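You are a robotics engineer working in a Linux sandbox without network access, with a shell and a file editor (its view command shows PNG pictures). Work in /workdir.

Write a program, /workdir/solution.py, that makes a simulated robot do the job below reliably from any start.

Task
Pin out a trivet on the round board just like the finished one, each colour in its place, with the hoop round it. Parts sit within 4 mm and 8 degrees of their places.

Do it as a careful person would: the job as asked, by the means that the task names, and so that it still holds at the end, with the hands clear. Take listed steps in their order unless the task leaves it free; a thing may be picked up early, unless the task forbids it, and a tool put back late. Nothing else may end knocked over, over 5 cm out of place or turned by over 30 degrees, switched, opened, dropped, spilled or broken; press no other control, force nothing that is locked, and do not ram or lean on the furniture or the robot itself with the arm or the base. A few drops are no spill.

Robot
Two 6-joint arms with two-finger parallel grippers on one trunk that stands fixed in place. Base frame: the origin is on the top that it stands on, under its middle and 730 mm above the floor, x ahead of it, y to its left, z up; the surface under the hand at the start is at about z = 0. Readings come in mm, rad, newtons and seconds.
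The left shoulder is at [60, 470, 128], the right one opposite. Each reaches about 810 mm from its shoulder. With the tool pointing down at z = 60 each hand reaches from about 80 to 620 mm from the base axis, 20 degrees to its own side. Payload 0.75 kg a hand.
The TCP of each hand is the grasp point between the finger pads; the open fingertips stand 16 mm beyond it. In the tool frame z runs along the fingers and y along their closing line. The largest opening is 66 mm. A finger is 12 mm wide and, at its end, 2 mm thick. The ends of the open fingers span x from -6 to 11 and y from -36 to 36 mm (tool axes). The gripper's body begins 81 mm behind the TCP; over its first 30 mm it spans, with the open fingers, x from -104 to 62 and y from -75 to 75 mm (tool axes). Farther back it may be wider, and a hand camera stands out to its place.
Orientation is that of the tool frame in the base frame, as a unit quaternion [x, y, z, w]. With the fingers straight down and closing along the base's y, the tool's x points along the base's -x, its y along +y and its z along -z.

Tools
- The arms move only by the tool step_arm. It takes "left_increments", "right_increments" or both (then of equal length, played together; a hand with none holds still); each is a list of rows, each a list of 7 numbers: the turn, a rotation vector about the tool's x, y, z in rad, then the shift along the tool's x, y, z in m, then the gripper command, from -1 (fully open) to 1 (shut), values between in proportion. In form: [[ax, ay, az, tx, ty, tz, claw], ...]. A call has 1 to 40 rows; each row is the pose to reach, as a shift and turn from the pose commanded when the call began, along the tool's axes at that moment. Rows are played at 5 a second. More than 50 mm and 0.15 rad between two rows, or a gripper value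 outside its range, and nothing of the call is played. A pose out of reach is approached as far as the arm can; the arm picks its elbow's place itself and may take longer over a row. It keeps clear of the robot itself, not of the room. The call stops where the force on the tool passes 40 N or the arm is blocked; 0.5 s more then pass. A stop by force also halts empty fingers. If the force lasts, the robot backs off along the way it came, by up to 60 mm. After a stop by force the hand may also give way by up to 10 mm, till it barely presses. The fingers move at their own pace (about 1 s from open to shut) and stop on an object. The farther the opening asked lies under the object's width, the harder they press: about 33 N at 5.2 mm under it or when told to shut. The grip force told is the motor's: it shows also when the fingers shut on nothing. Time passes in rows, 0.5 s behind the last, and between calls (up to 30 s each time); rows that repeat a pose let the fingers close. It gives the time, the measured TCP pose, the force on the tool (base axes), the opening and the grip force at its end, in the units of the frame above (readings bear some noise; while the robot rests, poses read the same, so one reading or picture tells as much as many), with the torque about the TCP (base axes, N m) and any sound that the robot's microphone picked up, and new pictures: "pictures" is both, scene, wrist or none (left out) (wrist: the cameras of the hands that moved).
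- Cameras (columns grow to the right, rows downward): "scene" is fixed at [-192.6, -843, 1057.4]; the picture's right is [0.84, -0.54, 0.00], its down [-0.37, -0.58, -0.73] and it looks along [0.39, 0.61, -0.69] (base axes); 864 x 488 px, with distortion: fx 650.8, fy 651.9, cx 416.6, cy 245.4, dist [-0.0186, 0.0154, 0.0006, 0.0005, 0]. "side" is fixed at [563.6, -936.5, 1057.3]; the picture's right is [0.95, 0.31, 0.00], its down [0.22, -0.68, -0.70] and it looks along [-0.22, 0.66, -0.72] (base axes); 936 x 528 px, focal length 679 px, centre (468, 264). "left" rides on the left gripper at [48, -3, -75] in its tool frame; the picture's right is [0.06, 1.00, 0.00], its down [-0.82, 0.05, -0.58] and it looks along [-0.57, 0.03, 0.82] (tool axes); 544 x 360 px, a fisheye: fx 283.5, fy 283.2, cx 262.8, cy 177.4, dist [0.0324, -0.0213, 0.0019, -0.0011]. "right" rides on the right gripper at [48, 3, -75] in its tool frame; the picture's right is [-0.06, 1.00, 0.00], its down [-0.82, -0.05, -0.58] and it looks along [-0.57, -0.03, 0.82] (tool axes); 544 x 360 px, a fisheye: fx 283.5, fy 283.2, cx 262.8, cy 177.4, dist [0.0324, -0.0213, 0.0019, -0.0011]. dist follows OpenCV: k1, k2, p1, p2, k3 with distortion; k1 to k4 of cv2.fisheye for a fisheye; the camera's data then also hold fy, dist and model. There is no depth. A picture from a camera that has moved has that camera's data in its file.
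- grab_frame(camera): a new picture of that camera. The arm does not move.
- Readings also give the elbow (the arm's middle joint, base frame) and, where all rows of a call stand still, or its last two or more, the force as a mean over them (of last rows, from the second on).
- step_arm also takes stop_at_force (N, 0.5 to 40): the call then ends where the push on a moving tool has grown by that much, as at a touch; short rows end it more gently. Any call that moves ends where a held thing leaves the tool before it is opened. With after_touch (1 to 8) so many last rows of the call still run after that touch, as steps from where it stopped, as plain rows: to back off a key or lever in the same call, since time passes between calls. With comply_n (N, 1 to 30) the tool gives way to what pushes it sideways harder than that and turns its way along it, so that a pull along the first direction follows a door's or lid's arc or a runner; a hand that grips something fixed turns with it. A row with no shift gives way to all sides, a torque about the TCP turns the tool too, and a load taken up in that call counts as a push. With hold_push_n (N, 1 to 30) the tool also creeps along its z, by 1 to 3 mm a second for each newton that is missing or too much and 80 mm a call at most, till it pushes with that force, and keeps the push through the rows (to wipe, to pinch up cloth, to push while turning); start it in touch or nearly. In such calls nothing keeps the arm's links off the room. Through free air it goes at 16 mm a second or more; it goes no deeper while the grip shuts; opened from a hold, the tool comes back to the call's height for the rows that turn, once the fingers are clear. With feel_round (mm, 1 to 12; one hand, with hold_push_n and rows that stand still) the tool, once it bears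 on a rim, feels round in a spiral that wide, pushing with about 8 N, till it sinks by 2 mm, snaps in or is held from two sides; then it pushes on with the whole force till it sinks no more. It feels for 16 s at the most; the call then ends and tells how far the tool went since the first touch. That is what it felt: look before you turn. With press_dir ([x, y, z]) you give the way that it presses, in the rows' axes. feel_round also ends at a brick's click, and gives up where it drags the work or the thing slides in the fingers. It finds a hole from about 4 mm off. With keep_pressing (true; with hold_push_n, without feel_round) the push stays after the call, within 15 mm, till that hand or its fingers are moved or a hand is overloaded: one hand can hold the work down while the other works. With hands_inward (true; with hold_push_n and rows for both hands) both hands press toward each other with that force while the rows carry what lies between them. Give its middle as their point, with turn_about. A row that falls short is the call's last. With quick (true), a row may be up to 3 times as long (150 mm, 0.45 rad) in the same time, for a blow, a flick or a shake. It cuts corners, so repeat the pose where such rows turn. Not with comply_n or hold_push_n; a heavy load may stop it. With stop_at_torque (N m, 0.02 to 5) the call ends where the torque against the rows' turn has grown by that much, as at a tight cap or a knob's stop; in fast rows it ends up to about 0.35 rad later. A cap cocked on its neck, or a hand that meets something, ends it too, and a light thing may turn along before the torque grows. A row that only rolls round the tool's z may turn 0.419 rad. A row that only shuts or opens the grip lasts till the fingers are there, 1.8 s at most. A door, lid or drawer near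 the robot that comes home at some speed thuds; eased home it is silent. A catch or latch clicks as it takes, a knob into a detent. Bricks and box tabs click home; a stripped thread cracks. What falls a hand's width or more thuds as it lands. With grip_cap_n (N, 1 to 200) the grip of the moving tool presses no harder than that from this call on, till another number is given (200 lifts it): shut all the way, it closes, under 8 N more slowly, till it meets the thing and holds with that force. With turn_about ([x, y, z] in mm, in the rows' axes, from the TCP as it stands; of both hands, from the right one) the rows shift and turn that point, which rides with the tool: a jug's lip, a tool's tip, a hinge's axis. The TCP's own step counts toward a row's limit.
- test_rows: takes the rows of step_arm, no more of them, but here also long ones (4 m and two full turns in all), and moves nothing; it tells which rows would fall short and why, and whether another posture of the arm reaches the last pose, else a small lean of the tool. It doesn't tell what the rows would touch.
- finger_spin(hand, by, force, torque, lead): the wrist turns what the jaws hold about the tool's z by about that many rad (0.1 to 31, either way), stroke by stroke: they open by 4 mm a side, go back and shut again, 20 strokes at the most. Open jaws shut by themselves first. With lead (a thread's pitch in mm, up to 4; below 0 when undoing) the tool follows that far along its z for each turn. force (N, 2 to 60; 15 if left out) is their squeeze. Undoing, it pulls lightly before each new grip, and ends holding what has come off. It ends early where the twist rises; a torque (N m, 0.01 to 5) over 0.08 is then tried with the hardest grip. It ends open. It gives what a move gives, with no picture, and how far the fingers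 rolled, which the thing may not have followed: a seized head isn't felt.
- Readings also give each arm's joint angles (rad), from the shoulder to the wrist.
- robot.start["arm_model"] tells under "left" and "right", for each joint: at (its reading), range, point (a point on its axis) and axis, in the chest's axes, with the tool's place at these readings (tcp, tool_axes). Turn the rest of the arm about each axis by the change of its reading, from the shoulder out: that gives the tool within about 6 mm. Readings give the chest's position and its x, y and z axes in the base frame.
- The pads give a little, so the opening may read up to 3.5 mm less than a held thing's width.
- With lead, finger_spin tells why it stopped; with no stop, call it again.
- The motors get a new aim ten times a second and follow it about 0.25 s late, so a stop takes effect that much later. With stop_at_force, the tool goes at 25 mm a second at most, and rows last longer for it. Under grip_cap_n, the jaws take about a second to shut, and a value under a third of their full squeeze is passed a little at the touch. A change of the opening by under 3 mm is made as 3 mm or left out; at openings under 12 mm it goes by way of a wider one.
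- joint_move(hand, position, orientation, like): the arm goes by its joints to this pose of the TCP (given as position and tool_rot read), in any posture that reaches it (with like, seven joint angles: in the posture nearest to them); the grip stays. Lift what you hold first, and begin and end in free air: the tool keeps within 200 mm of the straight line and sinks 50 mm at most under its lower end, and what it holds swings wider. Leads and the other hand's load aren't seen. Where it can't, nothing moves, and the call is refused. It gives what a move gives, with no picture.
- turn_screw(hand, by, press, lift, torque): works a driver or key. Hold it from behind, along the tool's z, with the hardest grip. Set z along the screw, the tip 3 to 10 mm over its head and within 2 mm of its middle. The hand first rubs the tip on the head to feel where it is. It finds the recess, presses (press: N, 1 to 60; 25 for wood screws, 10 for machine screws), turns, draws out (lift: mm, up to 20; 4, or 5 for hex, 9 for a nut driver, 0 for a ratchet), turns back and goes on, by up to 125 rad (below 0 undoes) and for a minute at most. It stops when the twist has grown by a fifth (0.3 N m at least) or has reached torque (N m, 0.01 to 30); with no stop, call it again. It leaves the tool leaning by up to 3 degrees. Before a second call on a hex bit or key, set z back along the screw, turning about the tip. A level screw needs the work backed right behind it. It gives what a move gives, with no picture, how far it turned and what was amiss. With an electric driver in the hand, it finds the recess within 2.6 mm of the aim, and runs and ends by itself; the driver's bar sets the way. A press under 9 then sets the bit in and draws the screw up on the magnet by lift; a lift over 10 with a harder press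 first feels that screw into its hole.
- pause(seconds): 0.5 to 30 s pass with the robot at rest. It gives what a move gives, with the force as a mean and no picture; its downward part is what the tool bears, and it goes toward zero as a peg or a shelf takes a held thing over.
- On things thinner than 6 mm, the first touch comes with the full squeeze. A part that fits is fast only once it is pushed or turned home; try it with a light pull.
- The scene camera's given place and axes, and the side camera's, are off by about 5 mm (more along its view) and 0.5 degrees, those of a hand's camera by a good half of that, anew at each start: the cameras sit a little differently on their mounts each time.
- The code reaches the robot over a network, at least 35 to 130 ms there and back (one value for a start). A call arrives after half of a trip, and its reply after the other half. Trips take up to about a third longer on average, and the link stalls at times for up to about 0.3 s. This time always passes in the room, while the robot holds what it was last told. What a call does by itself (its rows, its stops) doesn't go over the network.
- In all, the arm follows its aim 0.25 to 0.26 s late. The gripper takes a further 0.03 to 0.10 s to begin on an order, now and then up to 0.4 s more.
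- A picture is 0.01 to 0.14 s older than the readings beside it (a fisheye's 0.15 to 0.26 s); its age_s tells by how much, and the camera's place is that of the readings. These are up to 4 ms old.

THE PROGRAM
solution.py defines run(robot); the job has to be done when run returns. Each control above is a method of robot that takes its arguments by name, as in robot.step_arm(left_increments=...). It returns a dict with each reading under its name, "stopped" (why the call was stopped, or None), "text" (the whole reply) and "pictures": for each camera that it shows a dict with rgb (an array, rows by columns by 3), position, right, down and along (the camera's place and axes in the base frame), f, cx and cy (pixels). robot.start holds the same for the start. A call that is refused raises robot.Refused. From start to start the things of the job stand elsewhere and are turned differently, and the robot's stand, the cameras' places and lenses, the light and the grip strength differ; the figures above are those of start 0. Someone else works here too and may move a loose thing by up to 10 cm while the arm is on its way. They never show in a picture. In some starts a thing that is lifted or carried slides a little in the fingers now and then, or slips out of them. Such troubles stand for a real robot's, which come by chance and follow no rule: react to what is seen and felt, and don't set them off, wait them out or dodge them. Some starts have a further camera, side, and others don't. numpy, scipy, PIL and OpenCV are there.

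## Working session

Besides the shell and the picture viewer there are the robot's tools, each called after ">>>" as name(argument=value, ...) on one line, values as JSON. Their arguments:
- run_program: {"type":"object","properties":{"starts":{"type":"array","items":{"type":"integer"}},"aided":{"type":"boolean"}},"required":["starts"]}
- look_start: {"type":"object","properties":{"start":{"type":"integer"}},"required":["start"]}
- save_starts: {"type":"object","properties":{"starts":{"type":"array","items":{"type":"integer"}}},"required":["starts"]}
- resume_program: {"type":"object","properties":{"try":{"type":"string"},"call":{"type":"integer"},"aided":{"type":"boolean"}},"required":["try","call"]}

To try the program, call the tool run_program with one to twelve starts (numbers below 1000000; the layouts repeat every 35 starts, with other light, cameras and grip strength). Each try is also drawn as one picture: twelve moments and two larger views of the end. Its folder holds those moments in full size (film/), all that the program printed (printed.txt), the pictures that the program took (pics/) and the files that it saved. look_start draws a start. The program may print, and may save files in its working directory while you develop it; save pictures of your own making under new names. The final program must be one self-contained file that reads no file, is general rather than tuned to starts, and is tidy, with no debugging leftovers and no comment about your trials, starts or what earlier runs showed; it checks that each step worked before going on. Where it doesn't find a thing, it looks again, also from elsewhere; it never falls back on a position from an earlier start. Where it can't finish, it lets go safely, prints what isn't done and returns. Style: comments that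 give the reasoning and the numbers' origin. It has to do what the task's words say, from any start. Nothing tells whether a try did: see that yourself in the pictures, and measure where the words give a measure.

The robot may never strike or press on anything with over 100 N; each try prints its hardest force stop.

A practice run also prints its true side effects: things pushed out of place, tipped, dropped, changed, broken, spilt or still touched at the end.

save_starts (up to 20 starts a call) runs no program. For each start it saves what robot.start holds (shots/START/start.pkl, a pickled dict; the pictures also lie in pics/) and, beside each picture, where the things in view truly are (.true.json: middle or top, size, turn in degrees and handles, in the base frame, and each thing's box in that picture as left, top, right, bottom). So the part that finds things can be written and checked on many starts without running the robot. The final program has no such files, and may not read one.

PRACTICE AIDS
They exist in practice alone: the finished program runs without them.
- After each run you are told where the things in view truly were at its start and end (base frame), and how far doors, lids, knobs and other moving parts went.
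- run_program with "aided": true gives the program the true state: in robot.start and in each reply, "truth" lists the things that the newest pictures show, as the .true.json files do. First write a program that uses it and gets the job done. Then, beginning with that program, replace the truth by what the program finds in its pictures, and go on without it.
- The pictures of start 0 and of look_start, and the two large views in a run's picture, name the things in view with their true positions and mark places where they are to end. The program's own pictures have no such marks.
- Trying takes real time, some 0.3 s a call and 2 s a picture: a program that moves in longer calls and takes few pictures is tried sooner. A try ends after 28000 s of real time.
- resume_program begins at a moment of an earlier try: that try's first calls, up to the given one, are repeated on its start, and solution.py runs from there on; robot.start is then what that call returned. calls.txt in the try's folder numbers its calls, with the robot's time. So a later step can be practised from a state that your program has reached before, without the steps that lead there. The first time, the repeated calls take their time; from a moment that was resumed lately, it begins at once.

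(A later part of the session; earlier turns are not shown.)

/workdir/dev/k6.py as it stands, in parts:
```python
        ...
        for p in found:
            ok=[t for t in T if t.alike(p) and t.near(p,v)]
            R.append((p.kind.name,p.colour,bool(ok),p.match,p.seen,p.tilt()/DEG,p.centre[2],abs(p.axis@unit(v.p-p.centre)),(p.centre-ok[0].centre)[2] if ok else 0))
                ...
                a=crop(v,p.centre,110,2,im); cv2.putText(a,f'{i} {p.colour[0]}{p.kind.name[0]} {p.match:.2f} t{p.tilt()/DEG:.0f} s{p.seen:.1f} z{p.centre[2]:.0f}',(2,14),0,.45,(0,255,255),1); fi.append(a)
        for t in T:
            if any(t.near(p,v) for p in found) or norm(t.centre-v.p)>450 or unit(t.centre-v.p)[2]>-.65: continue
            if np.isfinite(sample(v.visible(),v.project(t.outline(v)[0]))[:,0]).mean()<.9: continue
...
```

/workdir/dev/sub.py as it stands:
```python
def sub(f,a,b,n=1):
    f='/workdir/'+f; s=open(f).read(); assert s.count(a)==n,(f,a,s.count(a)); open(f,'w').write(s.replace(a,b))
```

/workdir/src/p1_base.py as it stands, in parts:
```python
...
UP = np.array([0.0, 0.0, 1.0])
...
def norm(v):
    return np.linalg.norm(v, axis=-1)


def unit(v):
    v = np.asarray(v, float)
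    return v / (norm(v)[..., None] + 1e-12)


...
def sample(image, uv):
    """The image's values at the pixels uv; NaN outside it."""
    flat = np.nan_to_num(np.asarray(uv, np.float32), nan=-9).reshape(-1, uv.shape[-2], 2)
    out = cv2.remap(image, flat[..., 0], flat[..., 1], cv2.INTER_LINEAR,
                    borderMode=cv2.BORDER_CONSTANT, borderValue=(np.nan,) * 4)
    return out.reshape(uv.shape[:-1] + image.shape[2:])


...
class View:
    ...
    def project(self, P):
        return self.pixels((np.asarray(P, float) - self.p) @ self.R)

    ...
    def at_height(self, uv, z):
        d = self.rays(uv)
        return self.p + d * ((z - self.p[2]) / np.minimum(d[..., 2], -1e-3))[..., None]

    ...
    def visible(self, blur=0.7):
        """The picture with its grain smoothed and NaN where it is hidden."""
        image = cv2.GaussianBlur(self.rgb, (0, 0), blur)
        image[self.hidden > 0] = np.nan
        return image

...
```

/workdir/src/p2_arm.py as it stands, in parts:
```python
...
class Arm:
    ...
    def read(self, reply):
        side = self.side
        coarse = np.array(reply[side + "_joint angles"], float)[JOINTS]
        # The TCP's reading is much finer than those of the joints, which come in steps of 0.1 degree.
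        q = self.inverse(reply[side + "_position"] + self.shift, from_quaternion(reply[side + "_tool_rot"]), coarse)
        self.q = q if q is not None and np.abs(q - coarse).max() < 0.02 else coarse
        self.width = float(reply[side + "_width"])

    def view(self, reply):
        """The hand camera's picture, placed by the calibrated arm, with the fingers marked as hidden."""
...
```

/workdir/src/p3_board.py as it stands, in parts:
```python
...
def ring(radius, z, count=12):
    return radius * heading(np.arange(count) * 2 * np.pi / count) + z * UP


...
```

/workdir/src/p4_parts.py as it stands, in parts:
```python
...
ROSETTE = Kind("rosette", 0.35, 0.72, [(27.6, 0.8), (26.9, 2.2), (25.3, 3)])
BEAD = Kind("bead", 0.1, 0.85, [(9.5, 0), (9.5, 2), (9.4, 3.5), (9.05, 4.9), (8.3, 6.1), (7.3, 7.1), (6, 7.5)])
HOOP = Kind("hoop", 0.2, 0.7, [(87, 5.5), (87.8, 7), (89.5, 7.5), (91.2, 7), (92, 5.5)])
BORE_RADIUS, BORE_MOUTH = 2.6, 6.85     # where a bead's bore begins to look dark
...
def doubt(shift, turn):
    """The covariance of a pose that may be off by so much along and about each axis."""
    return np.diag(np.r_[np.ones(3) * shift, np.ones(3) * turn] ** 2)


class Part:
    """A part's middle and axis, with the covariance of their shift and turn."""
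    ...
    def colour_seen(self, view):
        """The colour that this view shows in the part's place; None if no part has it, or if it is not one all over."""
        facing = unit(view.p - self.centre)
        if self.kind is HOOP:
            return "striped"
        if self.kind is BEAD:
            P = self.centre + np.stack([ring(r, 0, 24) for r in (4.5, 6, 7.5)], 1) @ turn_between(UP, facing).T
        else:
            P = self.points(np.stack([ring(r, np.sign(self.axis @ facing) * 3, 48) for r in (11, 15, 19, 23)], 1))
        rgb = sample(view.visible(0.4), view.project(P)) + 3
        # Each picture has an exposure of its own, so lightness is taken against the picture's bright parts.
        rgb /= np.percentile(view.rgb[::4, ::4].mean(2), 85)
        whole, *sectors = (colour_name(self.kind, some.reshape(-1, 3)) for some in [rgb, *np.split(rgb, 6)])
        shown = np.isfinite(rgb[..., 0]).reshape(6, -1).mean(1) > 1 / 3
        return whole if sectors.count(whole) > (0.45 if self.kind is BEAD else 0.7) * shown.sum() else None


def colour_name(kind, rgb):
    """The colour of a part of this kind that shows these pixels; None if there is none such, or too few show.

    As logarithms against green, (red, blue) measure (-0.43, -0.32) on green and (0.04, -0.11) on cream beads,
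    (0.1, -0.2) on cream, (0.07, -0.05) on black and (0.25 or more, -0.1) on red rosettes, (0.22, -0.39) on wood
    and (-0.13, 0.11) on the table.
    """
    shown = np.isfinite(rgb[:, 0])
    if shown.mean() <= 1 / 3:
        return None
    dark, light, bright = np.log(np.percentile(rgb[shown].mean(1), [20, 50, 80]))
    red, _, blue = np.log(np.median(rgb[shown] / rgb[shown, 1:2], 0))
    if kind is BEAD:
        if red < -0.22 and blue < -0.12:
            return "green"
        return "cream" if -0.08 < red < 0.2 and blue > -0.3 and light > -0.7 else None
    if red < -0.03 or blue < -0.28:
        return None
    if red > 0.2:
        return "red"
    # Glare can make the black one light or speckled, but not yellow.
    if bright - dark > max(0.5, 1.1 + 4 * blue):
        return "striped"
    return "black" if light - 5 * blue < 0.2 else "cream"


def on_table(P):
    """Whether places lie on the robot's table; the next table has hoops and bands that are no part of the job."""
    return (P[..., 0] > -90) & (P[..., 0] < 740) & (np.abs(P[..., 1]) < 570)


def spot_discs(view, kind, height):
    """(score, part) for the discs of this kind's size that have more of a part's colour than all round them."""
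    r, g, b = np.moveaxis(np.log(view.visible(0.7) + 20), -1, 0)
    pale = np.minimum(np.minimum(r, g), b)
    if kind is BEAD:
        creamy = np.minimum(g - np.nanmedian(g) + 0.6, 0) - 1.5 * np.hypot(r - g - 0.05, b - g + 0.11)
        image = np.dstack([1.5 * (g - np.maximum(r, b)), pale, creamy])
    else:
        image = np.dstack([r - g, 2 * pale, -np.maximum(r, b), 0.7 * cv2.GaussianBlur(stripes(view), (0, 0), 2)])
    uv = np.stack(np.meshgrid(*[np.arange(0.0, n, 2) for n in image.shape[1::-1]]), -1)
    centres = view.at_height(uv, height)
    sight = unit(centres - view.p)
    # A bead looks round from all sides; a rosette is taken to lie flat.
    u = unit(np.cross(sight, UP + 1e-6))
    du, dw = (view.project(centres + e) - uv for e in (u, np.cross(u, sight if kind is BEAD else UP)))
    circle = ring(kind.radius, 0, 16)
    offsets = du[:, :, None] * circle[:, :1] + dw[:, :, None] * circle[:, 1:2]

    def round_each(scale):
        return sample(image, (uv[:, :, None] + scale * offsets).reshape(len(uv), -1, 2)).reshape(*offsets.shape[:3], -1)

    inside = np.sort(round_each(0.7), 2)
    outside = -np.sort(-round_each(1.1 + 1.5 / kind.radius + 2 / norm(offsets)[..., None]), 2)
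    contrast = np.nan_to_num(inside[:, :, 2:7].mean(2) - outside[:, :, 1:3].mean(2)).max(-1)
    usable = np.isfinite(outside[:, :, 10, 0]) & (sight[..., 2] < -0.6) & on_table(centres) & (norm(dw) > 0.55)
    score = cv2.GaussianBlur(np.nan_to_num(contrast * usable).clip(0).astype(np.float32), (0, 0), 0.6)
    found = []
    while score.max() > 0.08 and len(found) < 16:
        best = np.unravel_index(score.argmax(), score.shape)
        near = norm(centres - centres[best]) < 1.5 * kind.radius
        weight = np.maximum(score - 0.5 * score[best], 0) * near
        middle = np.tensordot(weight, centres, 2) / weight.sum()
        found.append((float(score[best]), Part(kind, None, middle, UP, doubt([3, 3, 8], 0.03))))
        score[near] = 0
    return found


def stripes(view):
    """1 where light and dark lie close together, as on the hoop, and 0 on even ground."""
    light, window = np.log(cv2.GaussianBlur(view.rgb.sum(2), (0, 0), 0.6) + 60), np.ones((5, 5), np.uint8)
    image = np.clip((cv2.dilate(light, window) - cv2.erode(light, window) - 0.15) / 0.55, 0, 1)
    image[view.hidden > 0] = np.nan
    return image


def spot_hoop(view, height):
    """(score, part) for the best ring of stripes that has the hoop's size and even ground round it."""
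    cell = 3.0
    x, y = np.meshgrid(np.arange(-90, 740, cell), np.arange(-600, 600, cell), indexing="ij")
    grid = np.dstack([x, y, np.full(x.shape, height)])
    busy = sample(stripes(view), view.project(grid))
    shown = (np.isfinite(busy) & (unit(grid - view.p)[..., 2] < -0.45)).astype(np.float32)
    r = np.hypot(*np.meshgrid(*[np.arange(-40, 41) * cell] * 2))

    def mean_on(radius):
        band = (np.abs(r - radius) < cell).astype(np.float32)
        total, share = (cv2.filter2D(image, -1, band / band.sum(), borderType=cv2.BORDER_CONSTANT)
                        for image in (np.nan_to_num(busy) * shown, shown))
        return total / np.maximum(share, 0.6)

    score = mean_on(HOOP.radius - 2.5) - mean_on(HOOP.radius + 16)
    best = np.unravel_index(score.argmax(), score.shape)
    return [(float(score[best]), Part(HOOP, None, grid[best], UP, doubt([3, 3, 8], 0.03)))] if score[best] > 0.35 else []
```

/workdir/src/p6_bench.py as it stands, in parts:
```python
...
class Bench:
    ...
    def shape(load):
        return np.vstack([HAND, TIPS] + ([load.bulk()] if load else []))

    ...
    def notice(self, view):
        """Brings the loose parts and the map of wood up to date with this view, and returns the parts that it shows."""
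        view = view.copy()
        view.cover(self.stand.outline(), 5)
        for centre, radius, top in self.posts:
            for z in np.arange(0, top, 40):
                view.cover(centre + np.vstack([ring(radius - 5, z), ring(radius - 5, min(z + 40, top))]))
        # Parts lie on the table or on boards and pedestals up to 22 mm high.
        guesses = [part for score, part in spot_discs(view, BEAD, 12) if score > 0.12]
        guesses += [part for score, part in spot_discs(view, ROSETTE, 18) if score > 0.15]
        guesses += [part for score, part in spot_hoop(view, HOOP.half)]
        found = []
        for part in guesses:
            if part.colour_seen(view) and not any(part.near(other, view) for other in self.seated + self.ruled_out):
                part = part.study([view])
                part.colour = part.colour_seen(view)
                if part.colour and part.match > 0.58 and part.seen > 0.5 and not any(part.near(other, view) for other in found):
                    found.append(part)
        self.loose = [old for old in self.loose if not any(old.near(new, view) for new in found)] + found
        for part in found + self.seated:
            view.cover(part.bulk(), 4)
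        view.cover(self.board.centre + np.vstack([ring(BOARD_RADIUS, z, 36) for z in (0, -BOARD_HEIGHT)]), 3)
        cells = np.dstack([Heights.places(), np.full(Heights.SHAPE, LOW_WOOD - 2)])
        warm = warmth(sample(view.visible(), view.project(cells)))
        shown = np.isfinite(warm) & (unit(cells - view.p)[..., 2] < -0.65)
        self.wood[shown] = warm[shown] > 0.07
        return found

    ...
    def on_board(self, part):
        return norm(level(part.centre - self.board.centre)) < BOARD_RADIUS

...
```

View /workdir/pics/k8.png

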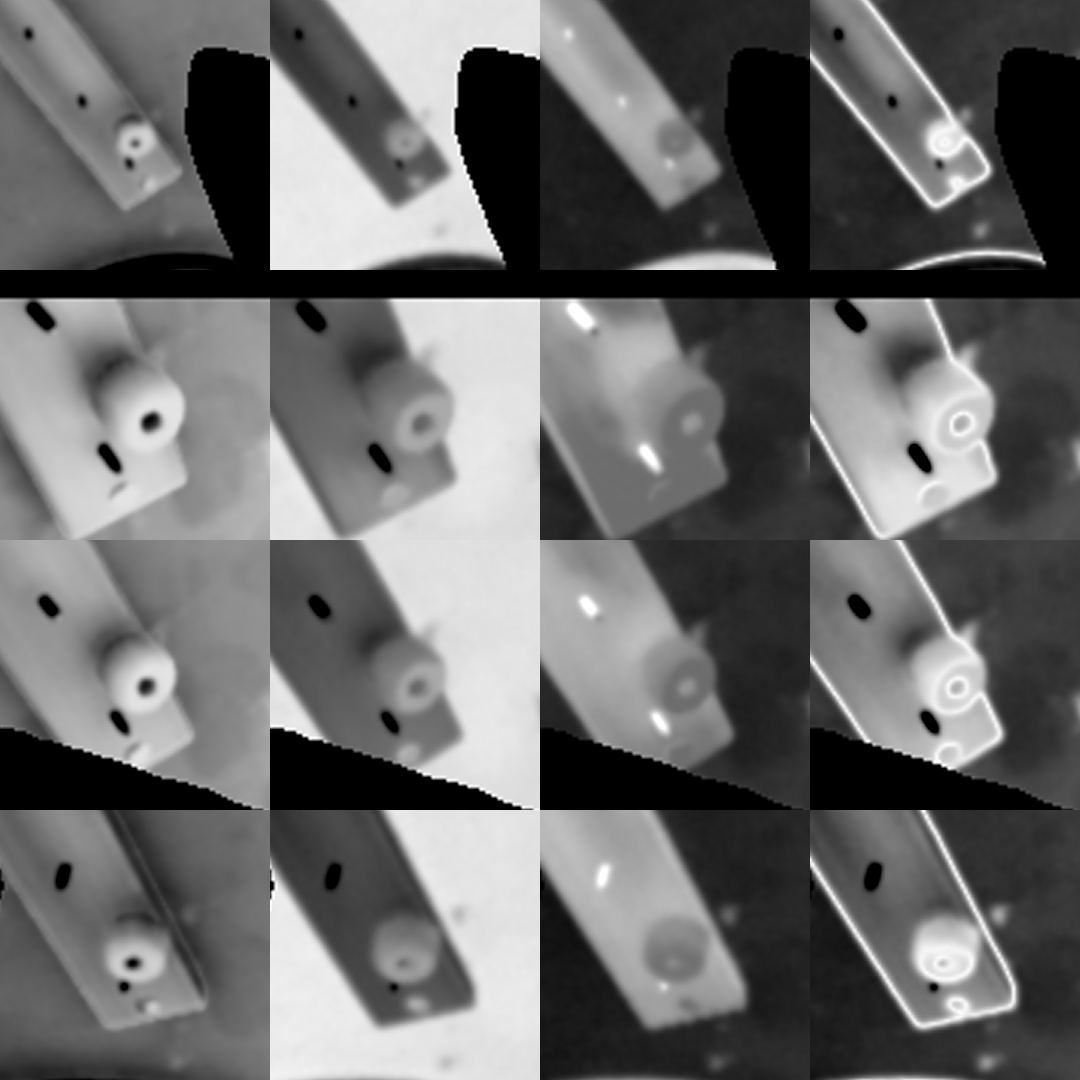

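```bash
cd /workdir; python - <<'E'
exec(open('dev/sub.py').read())
s=open('src/p4_parts.py').read()
a=s.index('def spot_discs'); b=s.index('def stripes')
s=s[:a]+'''def spot_discs(view, kind, height):
    """Guesses at parts of this kind: discs of its size that have more of a part's colour than all round them."""
    r, g, b = np.moveaxis(np.log(view.visible(0.7) + 20), -1, 0)
    pale = np.minimum(np.minimum(r, g), b)
    uv = np.stack(np.meshgrid(*[np.arange(0.0, n, 2) for n in pale.shape[::-1]]), -1)
    centres = view.at_height(uv, height)
    sight = unit(centres - view.p)
    u = unit(np.cross(sight, UP + 1e-6))
    sideways, upright, flat = (view.project(centres + e) - uv for e in (u, np.cross(u, sight), np.cross(u, UP)))

    def circle(image, radius, other, middle=uv):
        """The image's values, least first, on a circle round each pixel; sideways and other span its plane."""
        x, y, _ = ring(1, 0, 16).T[..., None]
        offsets = (sideways[:, :, None] * x + other[:, :, None] * y) * np.atleast_3d(radius)[..., None]
        values = sample(image, (middle[:, :, None] + offsets).reshape(len(uv), -1, 2))
        return np.sort(values.reshape(*offsets.shape[:3], -1), 2)

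    # A bead looks round from all sides; a rosette is taken to lie flat.
    if kind is BEAD:
        creamy = np.minimum(g - np.nanmedian(g) + 0.6, 0) - 1.5 * np.hypot(r - g - 0.05, b - g + 0.11)
        # Where wood meets table their colours mix to cream, in a line that is too thin to last through this.
        creamy = cv2.morphologyEx(np.nan_to_num(creamy, nan=-1), cv2.MORPH_OPEN, np.ones((3, 3), np.uint8))
        image, other = np.dstack([1.5 * (g - np.maximum(r, b)), pale, creamy]), upright
    else:
        busy = cv2.GaussianBlur(np.nan_to_num(stripes(view)), (0, 0), 2)
        image, other = np.dstack([r - g, 2 * pale, -np.maximum(r, b), busy]), flat
    inside = circle(image, 0.7 * kind.radius, other)
    outside = -circle(-image, 1.1 * kind.radius + 1.5 + 2 / norm(sideways), other)
    contrast = np.nan_to_num(inside[:, :, 2:7].mean(2) - outside[:, :, 1:3].mean(2)).max(-1)
    if kind is BEAD:
        # On pale wood in glare only the bore tells; unlike a brass pin it is as dark in red as in blue.
        mouth, image = view.project(centres + BORE_MOUTH * UP), np.dstack([1.4 * r - 0.4 * b, creamy])
        face, bore = circle(image, 4.8, flat, mouth), circle(image, 1.3, flat, mouth)
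        contrast = np.fmax(contrast, 0.8 * (face[:, :, 1, 0] - bore[:, :, 12, 0]) * (face[:, :, 8, 1] > -0.2))
    usable = np.isfinite(outside[:, :, 10, 0]) & (sight[..., 2] < -0.6) & on_table(centres) & (norm(other) > 0.45)
    score = cv2.GaussianBlur((contrast * usable).clip(0).astype(np.float32), (0, 0), 0.6)
    found = []
    while score.max() > (0.1 if kind is BEAD else 0.15) and len(found) < 16:
        best = np.unravel_index(score.argmax(), score.shape)
        near = norm(centres - centres[best]) < 1.5 * kind.radius
        weight = np.maximum(score - 0.5 * score[best], 0) * near
        found.append(Part(kind, None, np.tensordot(weight, centres, 2) / weight.sum()))
        score[near] = 0
    return found


'''+s[b:]
open('src/p4_parts.py','w').write(s)
sub('src/p4_parts.py','''    """(score, part) for the best ring of stripes that has the hoop's size and even ground round it."""''','''    """A guess at the hoop, if there is one: the best ring of stripes that has its size and even ground round it."""''')
sub('src/p4_parts.py','''    return [(float(score[best]), Part(HOOP, None, grid[best], UP, doubt([3, 3, 8], 0.03)))] if score[best] > 0.35 else []''','''    return [Part(HOOP, None, grid[best])] if score[best] > 0.35 else []''')
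sub('src/p4_parts.py','''    if bright - dark > max(0.5, 1.1 + 4 * blue):''','''    if bright - dark > max(0.42, 1.1 + 4 * blue):''')
sub('src/p4_parts.py','''for r in (11, 15, 19, 23)], 1))''','''for r in (14, 17, 20, 23)], 1))''')
sub('src/p6_bench.py','''        guesses = [part for score, part in spot_discs(view, BEAD, 12) if score > 0.12]
        guesses += [part for score, part in spot_discs(view, ROSETTE, 18) if score > 0.15]
        guesses += [part for score, part in spot_hoop(view, HOOP.half)]
''','''        guesses = spot_discs(view, BEAD, 12) + spot_discs(view, ROSETTE, 18) + spot_hoop(view, HOOP.half)
''')
E
(python dev/k6.py a 010_start20:3 > /tmp/a.txt &  python dev/k6.py b 008_start109:1 008_start17:1 008_start7:1 010_start0:1 > /tmp/b.txt; wait); cat /tmp/a.txt /tmp/b.txt | grep -v True;  python -c "
import cv2,numpy as np
a=[cv2.imread(f'pics/k6{x}.png') for x in('af','am','bf','bm')]; cv2.imwrite('pics/k6m.png',cv2.resize(np.vstack(a),None,fx=.7,fy=.7,interpolation=cv2.INTER_AREA))"
```

```text
143 views 2.34s each 803 found 140 false 34 missed
('bead', 'cream', False) 140 0.58 0.59 0.63 0.73 0.86 | 0.56 0.74 1.00 1.00 1.00 | 12 37 67 88 89 | 1 5 12 20 26 | 0.00 0.01 0.10 0.43 0.84 | 0 0 0 0 0
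89 views 0.81s each 184 found 7 false 8 missed
('bead', 'cream', False) 3 0.64 0.67 0.96 0.96 0.96 | 1.00 1.00 1.00 1.00 1.00 | 2 2 2 81 90 | 11 11 13 13 13 | 0.07 0.16 0.89 0.97 0.97 | 0 0 0 0 0
('bead', 'green', False) 4 0.96 0.97 0.98 0.99 0.99 | 1.00 1.00 1.00 1.00 1.00 | 1 1 2 3 3 | 9 9 11 11 11 | 0.73 0.74 0.87 0.97 0.98 | 0 0 0 0 0
```

View /workdir/pics/k6m.png

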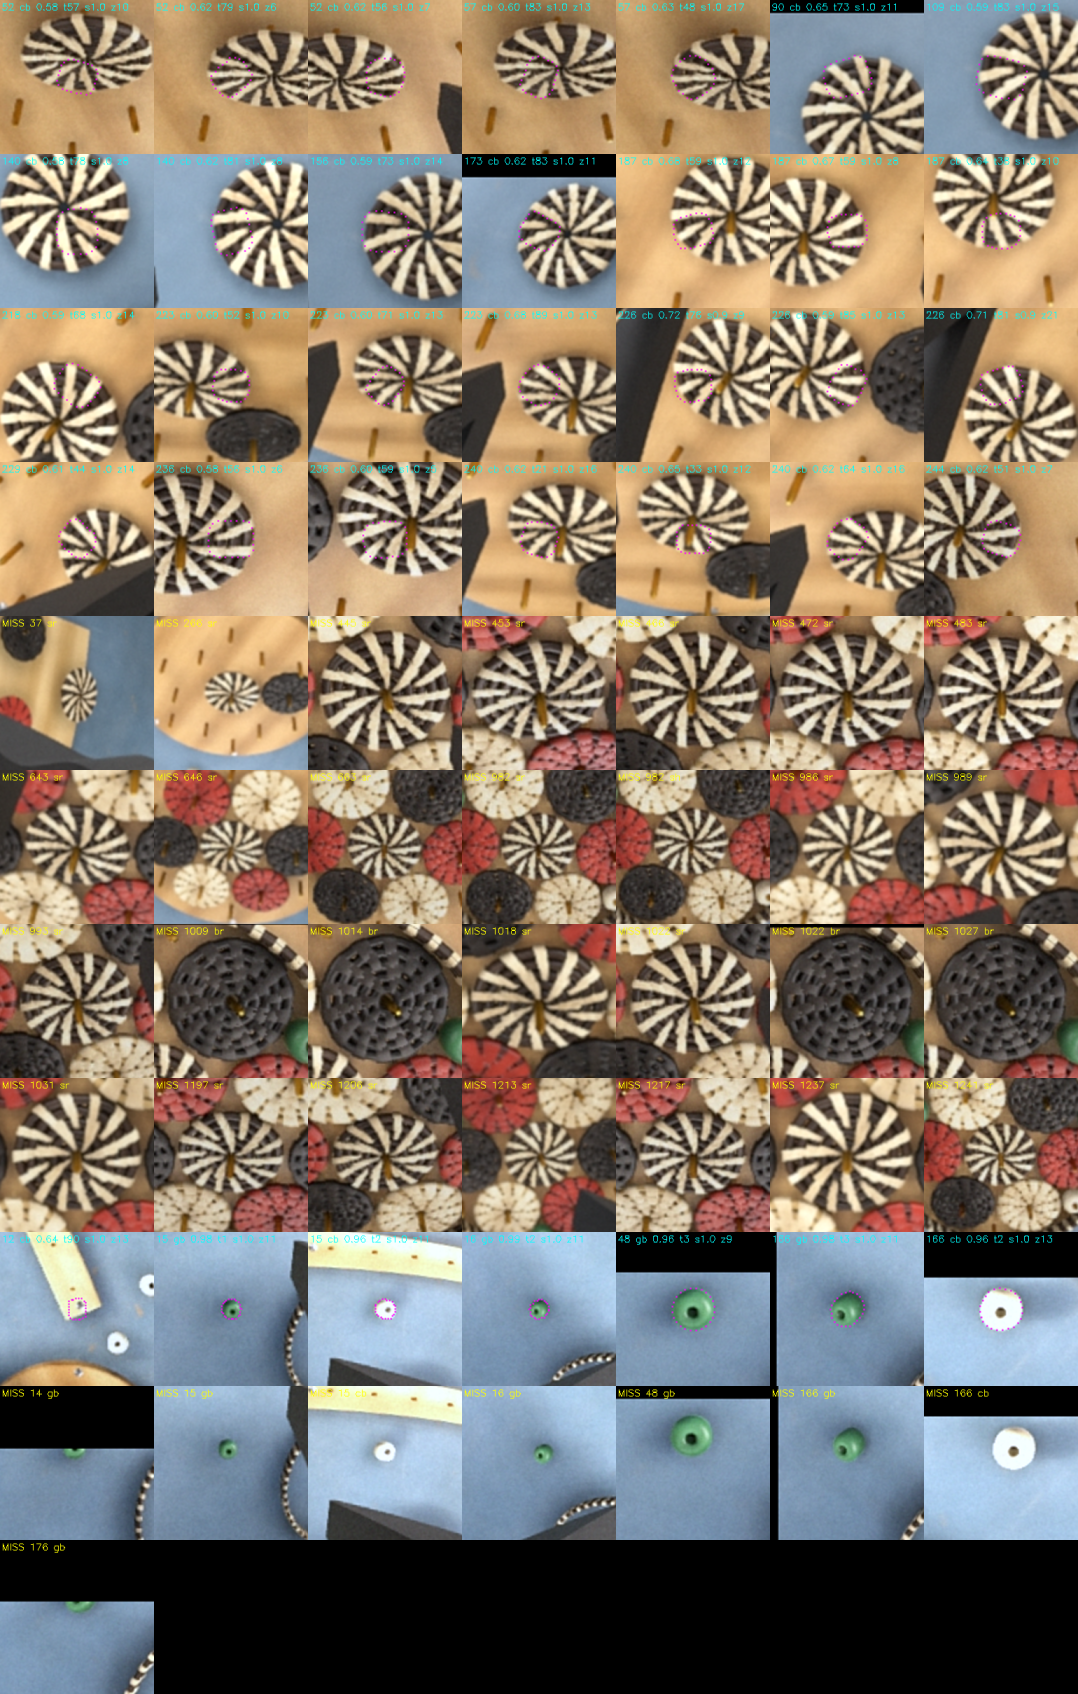

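```bash
cd /workdir; python - <<'E'
exec(open('dev/sub.py').read())
sub('src/p4_parts.py','''        contrast = np.fmax(contrast, 0.8 * (face[:, :, 1, 0] - bore[:, :, 12, 0]) * (face[:, :, 8, 1] > -0.2))
''','''        darker, uneven = face[:, :, 1, 0] - bore[:, :, 12, 0], face[:, :, 13, 0] - face[:, :, 1, 0]
        contrast = np.fmax(contrast, (darker - 0.7 * uneven) * (face[:, :, 8, 1] > -0.2))
''')
sub('src/p4_parts.py','''        whole, *sectors =''','''        # A bead is smooth, unlike the weave: its lightness changes little from one sample to the next.
        if self.kind is BEAD and (np.abs(np.diff(np.log(rgb.sum(2)), axis=0)) > 0.2).mean() > 0.25:
            return None
        whole, *sectors =''')
s=open('dev/k6.py').read()
s=s.replace("t.near(p,v)]","(t.near(p,v) or norm(t.centre-p.centre)<19)]").replace("any(t.near(p,v) for","any(t.near(p,v) or norm(t.centre-p.centre)<19 for").replace("        for t in T:\n","        for t in [t for t in T if not j.on_board(t) or t.kind is BEAD]:\n")
open('dev/k6.py','w').write(s)
E
cat > dev/k6.sh <<'E'
cd /workdir; rm -f pics/k6??.png; (python dev/k6.py a 010_start20:3 > /tmp/a.txt &  python dev/k6.py b 008_start109:1 008_start17:1 008_start7:1 010_start0:1 > /tmp/b.txt; wait); cat /tmp/a.txt /tmp/b.txt | grep -v 'rosette.*True';  python -c "
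import cv2,glob,numpy as np
a=[cv2.imread(f) for f in sorted(glob.glob('pics/k6??.png'))]; cv2.imwrite('pics/k6m.png',cv2.resize(np.vstack(a),None,fx=.8,fy=.8,interpolation=cv2.INTER_AREA))"
E
sh dev/k6.sh
```

```text
143 views 1.53s each 650 found 5 false 13 missed
('bead', 'cream', False) 5 0.58 0.59 0.69 0.77 0.79 | 0.56 0.57 0.71 0.88 0.90 | 52 56 71 73 74 | 6 7 12 17 17 | 0.03 0.04 0.08 0.39 0.45 | 0 0 0 0 0
('bead', 'cream', True) 71 0.68 0.74 0.95 0.98 1.00 | 0.60 1.00 1.00 1.00 1.00 | 1 1 3 64 83 | 9 10 11 14 15 | 0.25 0.43 0.82 0.98 1.00 | -17 -16 2 4 6
('bead', 'green', True) 128 0.70 0.78 0.94 0.99 1.00 | 0.65 0.75 1.00 1.00 1.00 | 0 1 3 75 83 | 9 9 11 16 26 | 0.10 0.32 0.78 0.98 1.00 | -15 -14 1 3 6
('hoop', 'striped', True) 14 0.65 0.78 0.88 0.90 0.90 | 0.55 0.58 0.99 1.00 1.00 | 0 0 0 0 1 | 5 5 7 15 25 | 0.42 0.44 0.50 0.99 1.00 | -3 -3 -1 1 1
89 views 0.75s each 177 found 1 false 7 missed
('bead', 'cream', False) 1 0.64 0.64 0.64 0.64 0.64 | 1.00 1.00 1.00 1.00 1.00 | 90 90 90 90 90 | 13 13 13 13 13 | 0.07 0.07 0.07 0.07 0.07 | 0 0 0 0 0
('bead', 'cream', True) 72 0.78 0.86 0.95 0.99 1.00 | 0.57 0.67 1.00 1.00 1.00 | 1 1 4 24 39 | 9 10 11 14 17 | 0.19 0.52 0.87 0.99 1.00 | -6 -6 3 5 7
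('bead', 'green', True) 52 0.80 0.84 0.97 1.00 1.00 | 0.58 0.72 1.00 1.00 1.00 | 0 1 3 47 80 | 9 9 11 12 14 | 0.04 0.26 0.80 0.98 0.98 | -1 1 3 3 6
('hoop', 'striped', True) 32 0.77 0.78 0.87 0.91 0.92 | 0.52 0.54 0.79 1.00 1.00 | 0 0 0 1 1 | 2 4 7 9 9 | 0.45 0.53 0.73 0.97 0.99 | -6 -4 -1 1 1
```

View /workdir/pics/k6m.png

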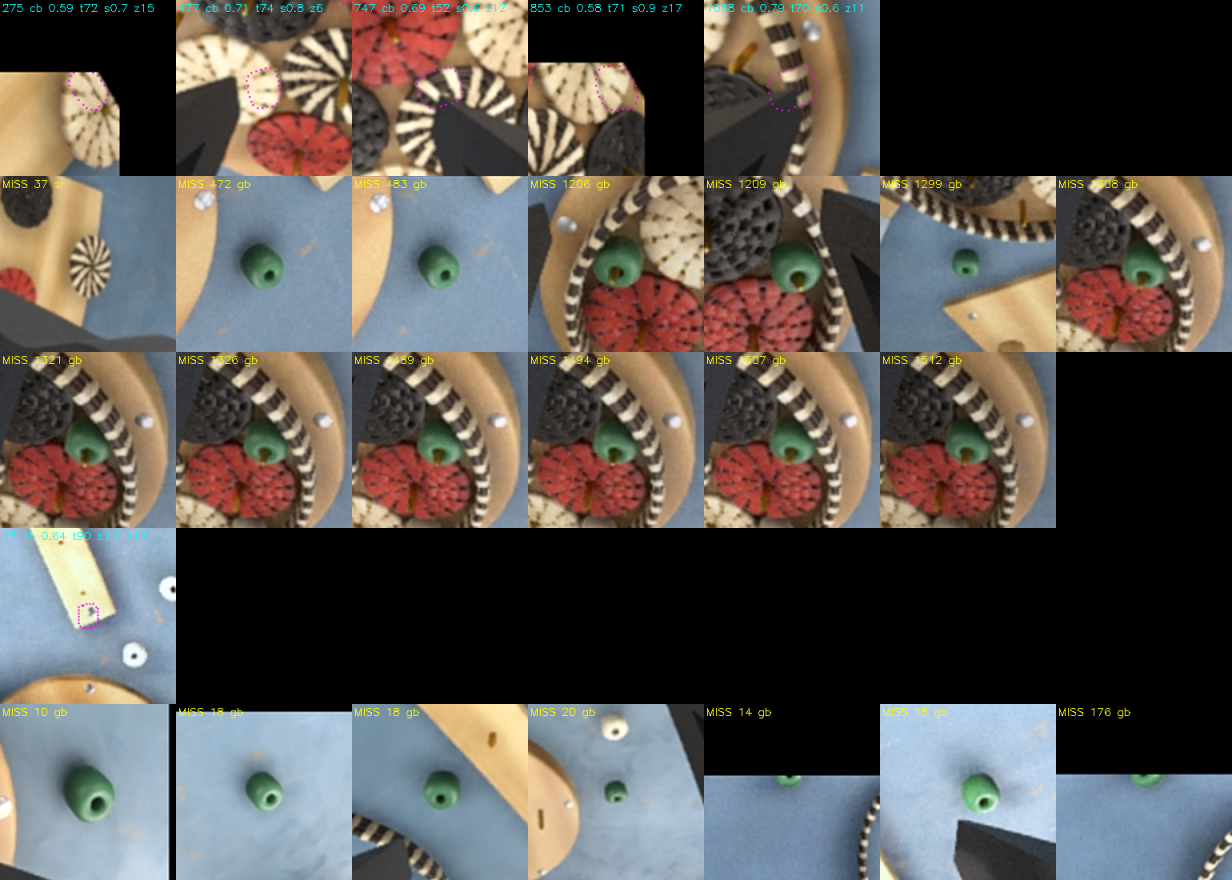

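```bash
cd /workdir; python - <<'E'
exec(open('dev/sub.py').read())
sub('src/p4_parts.py','''        # A bead is smooth, unlike the weave: its lightness changes little from one sample to the next.
        if self.kind is BEAD and (np.abs(np.diff(np.log(rgb.sum(2)), axis=0)) > 0.2).mean() > 0.25:
            return None
''','')
sub('src/p4_parts.py','''        shown = np.isfinite(rgb[..., 0]).reshape(6, -1).mean(1) > 1 / 3
''','''        # A cream bead is smooth, unlike the weave: its lightness changes little from one sample to the next.
        change = np.abs(np.diff(np.log(rgb.sum(2)), axis=0))
        if self.kind is BEAD and whole == "cream" and (change > 0.2).sum() > 0.22 * np.isfinite(change).sum():
            return None
        shown = np.isfinite(rgb[..., 0]).reshape(6, -1).mean(1) > 1 / 3
''')
E
grep -E 'shows|NOSHOW' runs/010_start20/trace.txt | cut -c1-140 | head -50
```

```text
 218    678    shows black rosette [ 0.1 -0.   0.1] t1 m0.82 s1.00 black [true black [330.0, 68.0, 21.0] t0]
 320   1251    shows cream rosette [-0.1 -0.7  0.3] t1 m0.77 s1.00 cream [true cream [280.0, 97.0, 21.0] t0]
 349   1304    shows red rosette [ 0.1 -0.1  0.2] t1 m0.84 s1.00 red [true red [231.0, 69.0, 21.0] t0]
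 387   1398    shows black rosette [-0.5  0.3 -0.4] t0 m0.75 s1.00 black [true black [230.0, 12.0, 21.0] t0]
 420   1486    shows cream rosette [-0.4 -0.   0.1] t1 m0.77 s1.00 cream [true cream [280.0, -17.0, 21.0] t0]
 697   2615    shows cream bead [-0.1  0.3 -0. ] t2 m0.94 s1.00 cream [true cream [242.0, 106.0, 26.0] t0]
 747   2743    shows green bead [-0.  -0.7  0.2] t3 m0.83 s1.00 green [true green [205.0, 40.0, 26.0] t0]
 903   3235    shows green bead [ 0.2  0.1 -0.1] t2 m0.87 s1.00 green [true green [318.0, -25.0, 26.0] t0]
 979   3415    NOSHOW striped hoop [0.7 2.4 1. ] t1 m0.55 s0.85 striped [true striped [280.0, 42.0, 26.0] t0]
 984   3444    shows striped rosette [0.3 0.4 0.6] t2 m0.58 s1.00 striped [true striped [280.0, 40.0, 21.0] t0]
 984   3444    shows black rosette [ 0.1 -0.2 -0.2] t1 m0.73 s1.00 black [true black [330.0, 68.0, 21.0] t0]
 984   3444    shows cream rosette [-0.2  0.3  0.1] t2 m0.78 s1.00 cream [true cream [280.0, 97.0, 21.0] t0]
 984   3444    shows red rosette [0.3 0.2 0.1] t1 m0.69 s0.78 red [true red [231.0, 69.0, 21.0] t0]
 984   3444    shows black rosette [-0.6  0.3  0.5] t3 m0.70 s1.00 black [true black [230.0, 12.0, 21.0] t0]
 984   3444    shows cream rosette [-0.2  1.1  0.1] t1 m0.79 s1.00 cream [true cream [280.0, -17.0, 21.0] t0]
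 984   3444    shows red rosette [ 0.3 -0.   0.3] t3 m0.69 s1.00 red [true red [330.0, 11.0, 21.0] t0]
 984   3444    NOSHOW cream bead [ 0.5 -0.2 -0.1] t12 m0.32 s0.82 cream [true cream [242.0, 106.0, 26.0] t0]
 984   3444    shows green bead [-0.4  0.3  0.1] t2 m0.85 s1.00 green [true green [205.0, 40.0, 26.0] t0]
 984   3444    shows green bead [0.6 0.7 0.4] t10 m0.78 s1.00 green [true green [318.0, -25.0, 26.0] t0]
 984   3444    shows striped hoop [0.  2.8 0.6] t1 m0.61 s0.84 striped [true striped [280.0, 42.0, 26.0] t0]
 986   3458    shows cream bead [0.  0.4 0. ] t1 m0.95 s1.00 cream [true cream [242.0, 106.0, 26.0] t0]
1278   4794    shows striped rosette [ 0.4 -0.4  0.4] t2 m0.58 s1.00 striped [true striped [280.0, 40.0, 21.0] t0]
1278   4794    shows black rosette [ 0.1 -0.4  0.4] t1 m0.69 s0.90 black [true black [330.0, 68.0, 21.0] t0]
1278   4794    shows cream rosette [-0.1 -0.9  0.2] t1 m0.80 s1.00 cream [true cream [280.0, 97.0, 21.0] t0]
1278   4794    shows red rosette [ 0.5 -0.7  0.4] t3 m0.77 s1.00 red [true red [231.0, 69.0, 21.0] t0]
1278   4794    shows black rosette [-0.3 -0.1  0.2] t0 m0.63 s0.88 black [true black [230.0, 12.0, 21.0] t0]
1278   4794    shows cream rosette [-0.2 -0.6  0.5] t2 m0.91 s1.00 cream [true cream [280.0, -17.0, 21.0] t0]
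1278   4794    shows red rosette [-0.1 -0.9  1.1] t2 m0.79 s1.00 red [true red [330.0, 11.0, 21.0] t0]
1278   4794    shows cream bead [-0.1 -0.1  0.1] t1 m0.94 s1.00 cream [true cream [242.0, 106.0, 26.0] t0]
1278   4794    shows green bead [-0.4 -1.4  0.4] t5 m0.78 s1.00 green [true green [205.0, 40.0, 26.0] t0]
1278   4794    shows green bead [ 0.1 -0.3  0.5] t2 m0.64 s1.00 green [true green [318.0, -25.0, 26.0] t0]
1278   4794    NOSHOW striped hoop [0.8 2.2 2.2] t1 m0.59 s0.82 striped [true striped [280.0, 42.0, 26.0] t0]
1280   4808    shows striped hoop [0.3 2.9 0. ] t1 m0.58 s0.86 striped [true striped [280.0, 42.0, 26.0] t0]
1516   5827    shows striped rosette [ 0.3 -0.2  0.3] t3 m0.55 s1.00 striped [true striped [280.0, 40.0, 21.0] t0]
1516   5827    shows black rosette [ 0.1 -0.2  0.3] t0 m0.73 s0.89 black [true black [330.0, 68.0, 21.0] t0]
1516   5827    shows cream rosette [-0.2 -0.8  0.1] t1 m0.77 s1.00 cream [true cream [280.0, 97.0, 21.0] t0]
1516   5827    shows red rosette [ 0.2 -0.4  0.2] t2 m0.76 s1.00 red [true red [231.0, 69.0, 21.0] t0]
1516   5827    shows black rosette [-0.4  0.3 -0.1] t1 m0.63 s0.89 black [true black [230.0, 12.0, 21.0] t0]
1516   5827    shows cream rosette [-0.4 -0.3  0.2] t2 m0.90 s1.00 cream [true cream [280.0, -17.0, 21.0] t0]
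1516   5827    shows red rosette [-0.2 -0.8  0.5] t1 m0.78 s1.00 red [true red [330.0, 11.0, 21.0] t0]
1516   5827    shows cream bead [-0.3  0.3  0. ] t2 m0.93 s1.00 cream [true cream [242.0, 106.0, 26.0] t0]
1516   5827    shows green bead [-0.4 -1.1  0.4] t7 m0.79 s1.00 green [true green [205.0, 40.0, 26.0] t0]
1516   5827    shows green bead [-0.1 -0.   0.1] t1 m0.74 s1.00 green [true green [318.0, -25.0, 26.0] t0]
1516   5827    shows striped hoop [0.6 2.4 1.8] t1 m0.57 s0.81 striped [true striped [280.0, 42.0, 26.0] t0]
```

```bash
cd /workdir; awk '$1>=903 && $1<=979' runs/010_start20/trace.txt | grep -v notice | cut -c1-165; awk '$1>=700 && $1<=747' runs/010_start20/trace.txt | grep -v notice | cut -c1-165
```

```text
 903   3235    shows green bead [ 0.2  0.1 -0.1] t2 m0.87 s1.00 green [true green [318.0, -25.0, 26.0] t0]
 903   3235 DONE green bead [true green [318.0, -25.0, 26.0] t0]
 903   3235 FILL striped hoop [280.3  36.4  25.5]
 906   3249   inspect [ 396.3 -292.9    7. ] -> striped hoop [ 396.3 -292.8    7.5] t0 m0.85 [true striped [400.0, -287.0, 8.0] t0]
 906   3249   grasp right hold [ 3.  89.5 14. ] tilt 0 turn -19 direct
 908   3255    settle True 1 [ 0.2 -0.8 -0.8]
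 911   3259    settle True 2 [ 0.1 -0.1 -0.6]
 912   3262    load [ 4.7 89.1 13.6] [-0.9 -0. ] m0.57 sw0.1 w4.3 new at [ 394.4 -292.8    5.5] t0 [true striped [398.0, -288.0, 8.0] t0]
 914   3270    load [ 1.4 88.4 24.2] [-3.9  2.8] m0.56 sw0.1 w4.3 new at [282.5  32.3  43.2] t5 [true striped [279.0, 37.0, 55.0] t1]
 915   3273    load [ 0.6 88.2 25.9] [-2.3  2.9] m0.50 sw-0.1 w4.3 new at [278.   33.7  52. ] t2 [true striped [275.0, 38.0, 66.0] t4]
 915   3273    shift [-0.6 -0.5 -0. ]
 920   3279    settle True 4 [-0.2  0.  -1.5]
 921   3279    load [ 1.2 87.8 27.4] [-3.6  7.4] m0.73 sw-0.2 w4.3 new at [279.1  35.6  45.8] t6 [true striped [277.0, 40.0, 61.0] t4]
 921   3279    shift [-0.6 -0.3 -0.1]
 922   3281    settle True 1 [ 0.1 -0.  -0.1]
 924   3283    settle True 0 [-0.4 -1.   0.2]
 925   3283    load [ 2.1 87.5 28.1] [-6.4  8.6] m0.38 sw-1.1 w4.3 new at [278.4  35.5  28. ] t10 [true striped [277.0, 41.0, 44.0] t4]
 927   3287    load [ 1.1 87.  39. ] [0.5 8.6] m0.40 sw-1.2 w4.3 new at [280.2  35.9  50.2] t7 [true striped [280.0, 38.0, 77.0] t10]
 928   3292   TROUBLE <run_path>.Trouble: the striped hoop does not show in the fingers
 929   3297    load [ 2.8 88.2 23.1] [-2.8  6.4] m0.59 sw-1.2 w4.3 new at [ 77.6 154.4  35.2] t5 [true striped [76.0, 153.0, 46.0] t9]
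 933   3302    settle False 3 [0.4 1.1 1.8]
 933   3302   SETDOWN [ 80.4 161.1  10.8]
 939   3326   inspect [ 80.4 161.1   7.5] -> striped hoop [ 78.3 159.8   8.1] t0 m0.86 [true striped [77.0, 162.0, 8.0] t0]
 939   3326   grasp left hold [ 3.  89.5 14. ] tilt 0 turn -26 direct
 941   3334    settle True 1 [ 0.6 -1.1 -0.6]
 946   3340    settle False 4 [ 0.8  1.1 -1.8]
 947   3343    load [ 1.1 89.7 14.8] [-4.2  0.5] m0.65 sw0.2 w4.0 new at [ 77.3 158.1   6.4] t4 [true striped [77.0, 162.0, 8.0] t0]
 949   3351    load [ 2.3 88.7 18.3] [-0.8  6.4] m0.58 sw-1.2 w4.0 new at [278.5  37.6  54.2] t7 [true striped [279.0, 41.0, 59.0] t4]
 949   3351   insert False
 950   3358    load [ 1.6 88.4 21.1] [1.7 5.8] m0.48 sw-1.3 w4.0 new at [ 79.1 160.5  27.9] t1 [true striped [79.0, 164.0, 36.0] t7]
 952   3361    settle True 1 [ 1.  -1.3  0.9]
 952   3361   SETDOWN [ 81.  158.7   9.9]
 956   3372   inspect [ 81.  158.7   7.5] -> striped hoop [ 83.7 159.7   8.1] t0 m0.84 [true striped [82.0, 162.0, 8.0] t0]
 956   3372   grasp left hold [ 3.  89.5 14. ] tilt 0 turn -25 direct
 959   3382    settle False 2 [-1.1  1.2 -0.6]
 962   3386    settle True 2 [-0.3 -0.1 -0.1]
 963   3388    load [ 1.  89.7 16.1] [-3.8 -0.7] m0.74 sw0.2 w4.7 new at [ 81.7 157.2   7. ] t4 [true striped [82.0, 161.0, 8.0] t0]
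 965   3396    load [ 0.6 89.6 16.8] [-3.4 -1.2] m0.71 sw0.3 w4.7 new at [278.1  33.9  57.3] t1 [true striped [279.0, 39.0, 59.0] t4]
 965   3396    shift [-0.5 -0.2  0.8]
 971   3403    settle False 5 [ 0.  -1.7  1.5]
 972   3403    load [ 0.8 89.6 16.6] [-1.  -1.2] m0.58 sw0.3 w4.7 new at [279.8  34.7  51.2] t2 [true striped [281.0, 40.0, 53.0] t3]
 972   3403    shift [-0.5 -0.1  0.7]
 973   3404    settle True 1 [-0.  -0.3 -0.2]
 975   3406    settle True 0 [-0.6  0.7  0.8]
 976   3406    load [ 0.9 89.8 17.3] [-3.2 -0.7] m0.70 sw0.3 w4.7 new at [279.3  36.7  29.4] t0 [true striped [280.0, 42.0, 31.0] t4]
 976   3406   insert True
 979   3415    NOSHOW striped hoop [0.7 2.4 1. ] t1 m0.55 s0.85 striped [true striped [280.0, 42.0, 26.0] t0]
 701   2645   inspect [92.4 -9.4 10.9] -> green bead [ 89.7 -11.6   7.8] t0 m0.94 [true green [91.0, -9.0, 8.0] t0]
 701   2645   grasp left hold [ 3.  0. 11.] tilt -24 turn 79 direct
 704   2657    settle False 2 [ 1.   3.9 -5.2]
 707   2662    settle True 2 [-0.3 -0.6 -0.2]
 708   2665    load [ 3.2  0.1 10.7] [-30.2  -0.4] m0.95 sw0.0 w17.3 new at [ 90.5 -11.6   7.9] t6 [true green [91.0, -10.0, 8.0] t0]
 710   2675    load [ 0.8 -0.  15.4] [-63.8  -3.5] m0.92 sw-0.1 w17.3 new at [198.5  28.   56.3] t37 [true green [199.0, 31.0, 61.0] t3]
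 710   2675   insert False
 711   2679    load [ 0.8 -0.  15.4] [-63.8  -3.5] m0.92 sw-0.1 w17.3 same at [138.7 102.   31.5] t35 [true green [139.0, 105.0, 37.0] t6]
 713   2682    settle True 1 [ 0.1 -0.7  0.6]
 713   2682   SETDOWN [140.1  99.3   9.6]
 717   2694   inspect [140.1  99.3   7.5] -> green bead [139.7  97.8   7.6] t0 m0.94 [true green [139.0, 100.0, 8.0] t0]
 717   2694   grasp left hold [ 3.  0. 11.] tilt -0 turn 4 direct
 719   2699    settle True 1 [0.8 0.  0.6]
 724   2706    settle False 4 [ 0.1 -2.1  1.2]
 725   2709    load [ 5.5  0.1 12.3] [-2.4 -0.7] m0.87 sw-0.1 w17.3 new at [139.   96.7   7.8] t3 [true green [139.0, 100.0, 8.0] t0]
 727   2715    load [ 5.5  0.1 12.3] [-2.4 -0.7] m0.87 sw-0.1 w17.3 same at [201.3  26.5  60.6] t4 [true green [202.0, 30.0, 60.0] t2]
 727   2715    shift [-0.7 -0.5  0. ]
 733   2723    settle False 5 [-1.   2.1 -2.1]
 734   2723    load [ 5.5  0.1 12.3] [-2.4 -0.7] m0.87 sw-0.1 w17.3 same at [203.4  38.9  46.7] t2 [true green [204.0, 42.0, 46.0] t2]
 734   2723    shift [-0.4 -0.4  0.8]
 739   2729    settle False 5 [ 0.4 -1.3  2.2]
 743   2735    settle False 2 [-0.5  0.1 -2.7]
 744   2735    load [ 5.5  0.1 12.3] [-2.4 -0.7] m0.87 sw-0.1 w17.3 same at [204.   36.8  31.2] t0 [true green [204.0, 40.0, 31.0] t3]
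 744   2735   insert True
 747   2743    shows green bead [-0.  -0.7  0.2] t3 m0.83 s1.00 green [true green [205.0, 40.0, 26.0] t0]
 747   2743 DONE green bead [true green [205.0, 40.0, 26.0] t0]
 747   2743 FILL cream bead [242.  -28.4  25.5]
```

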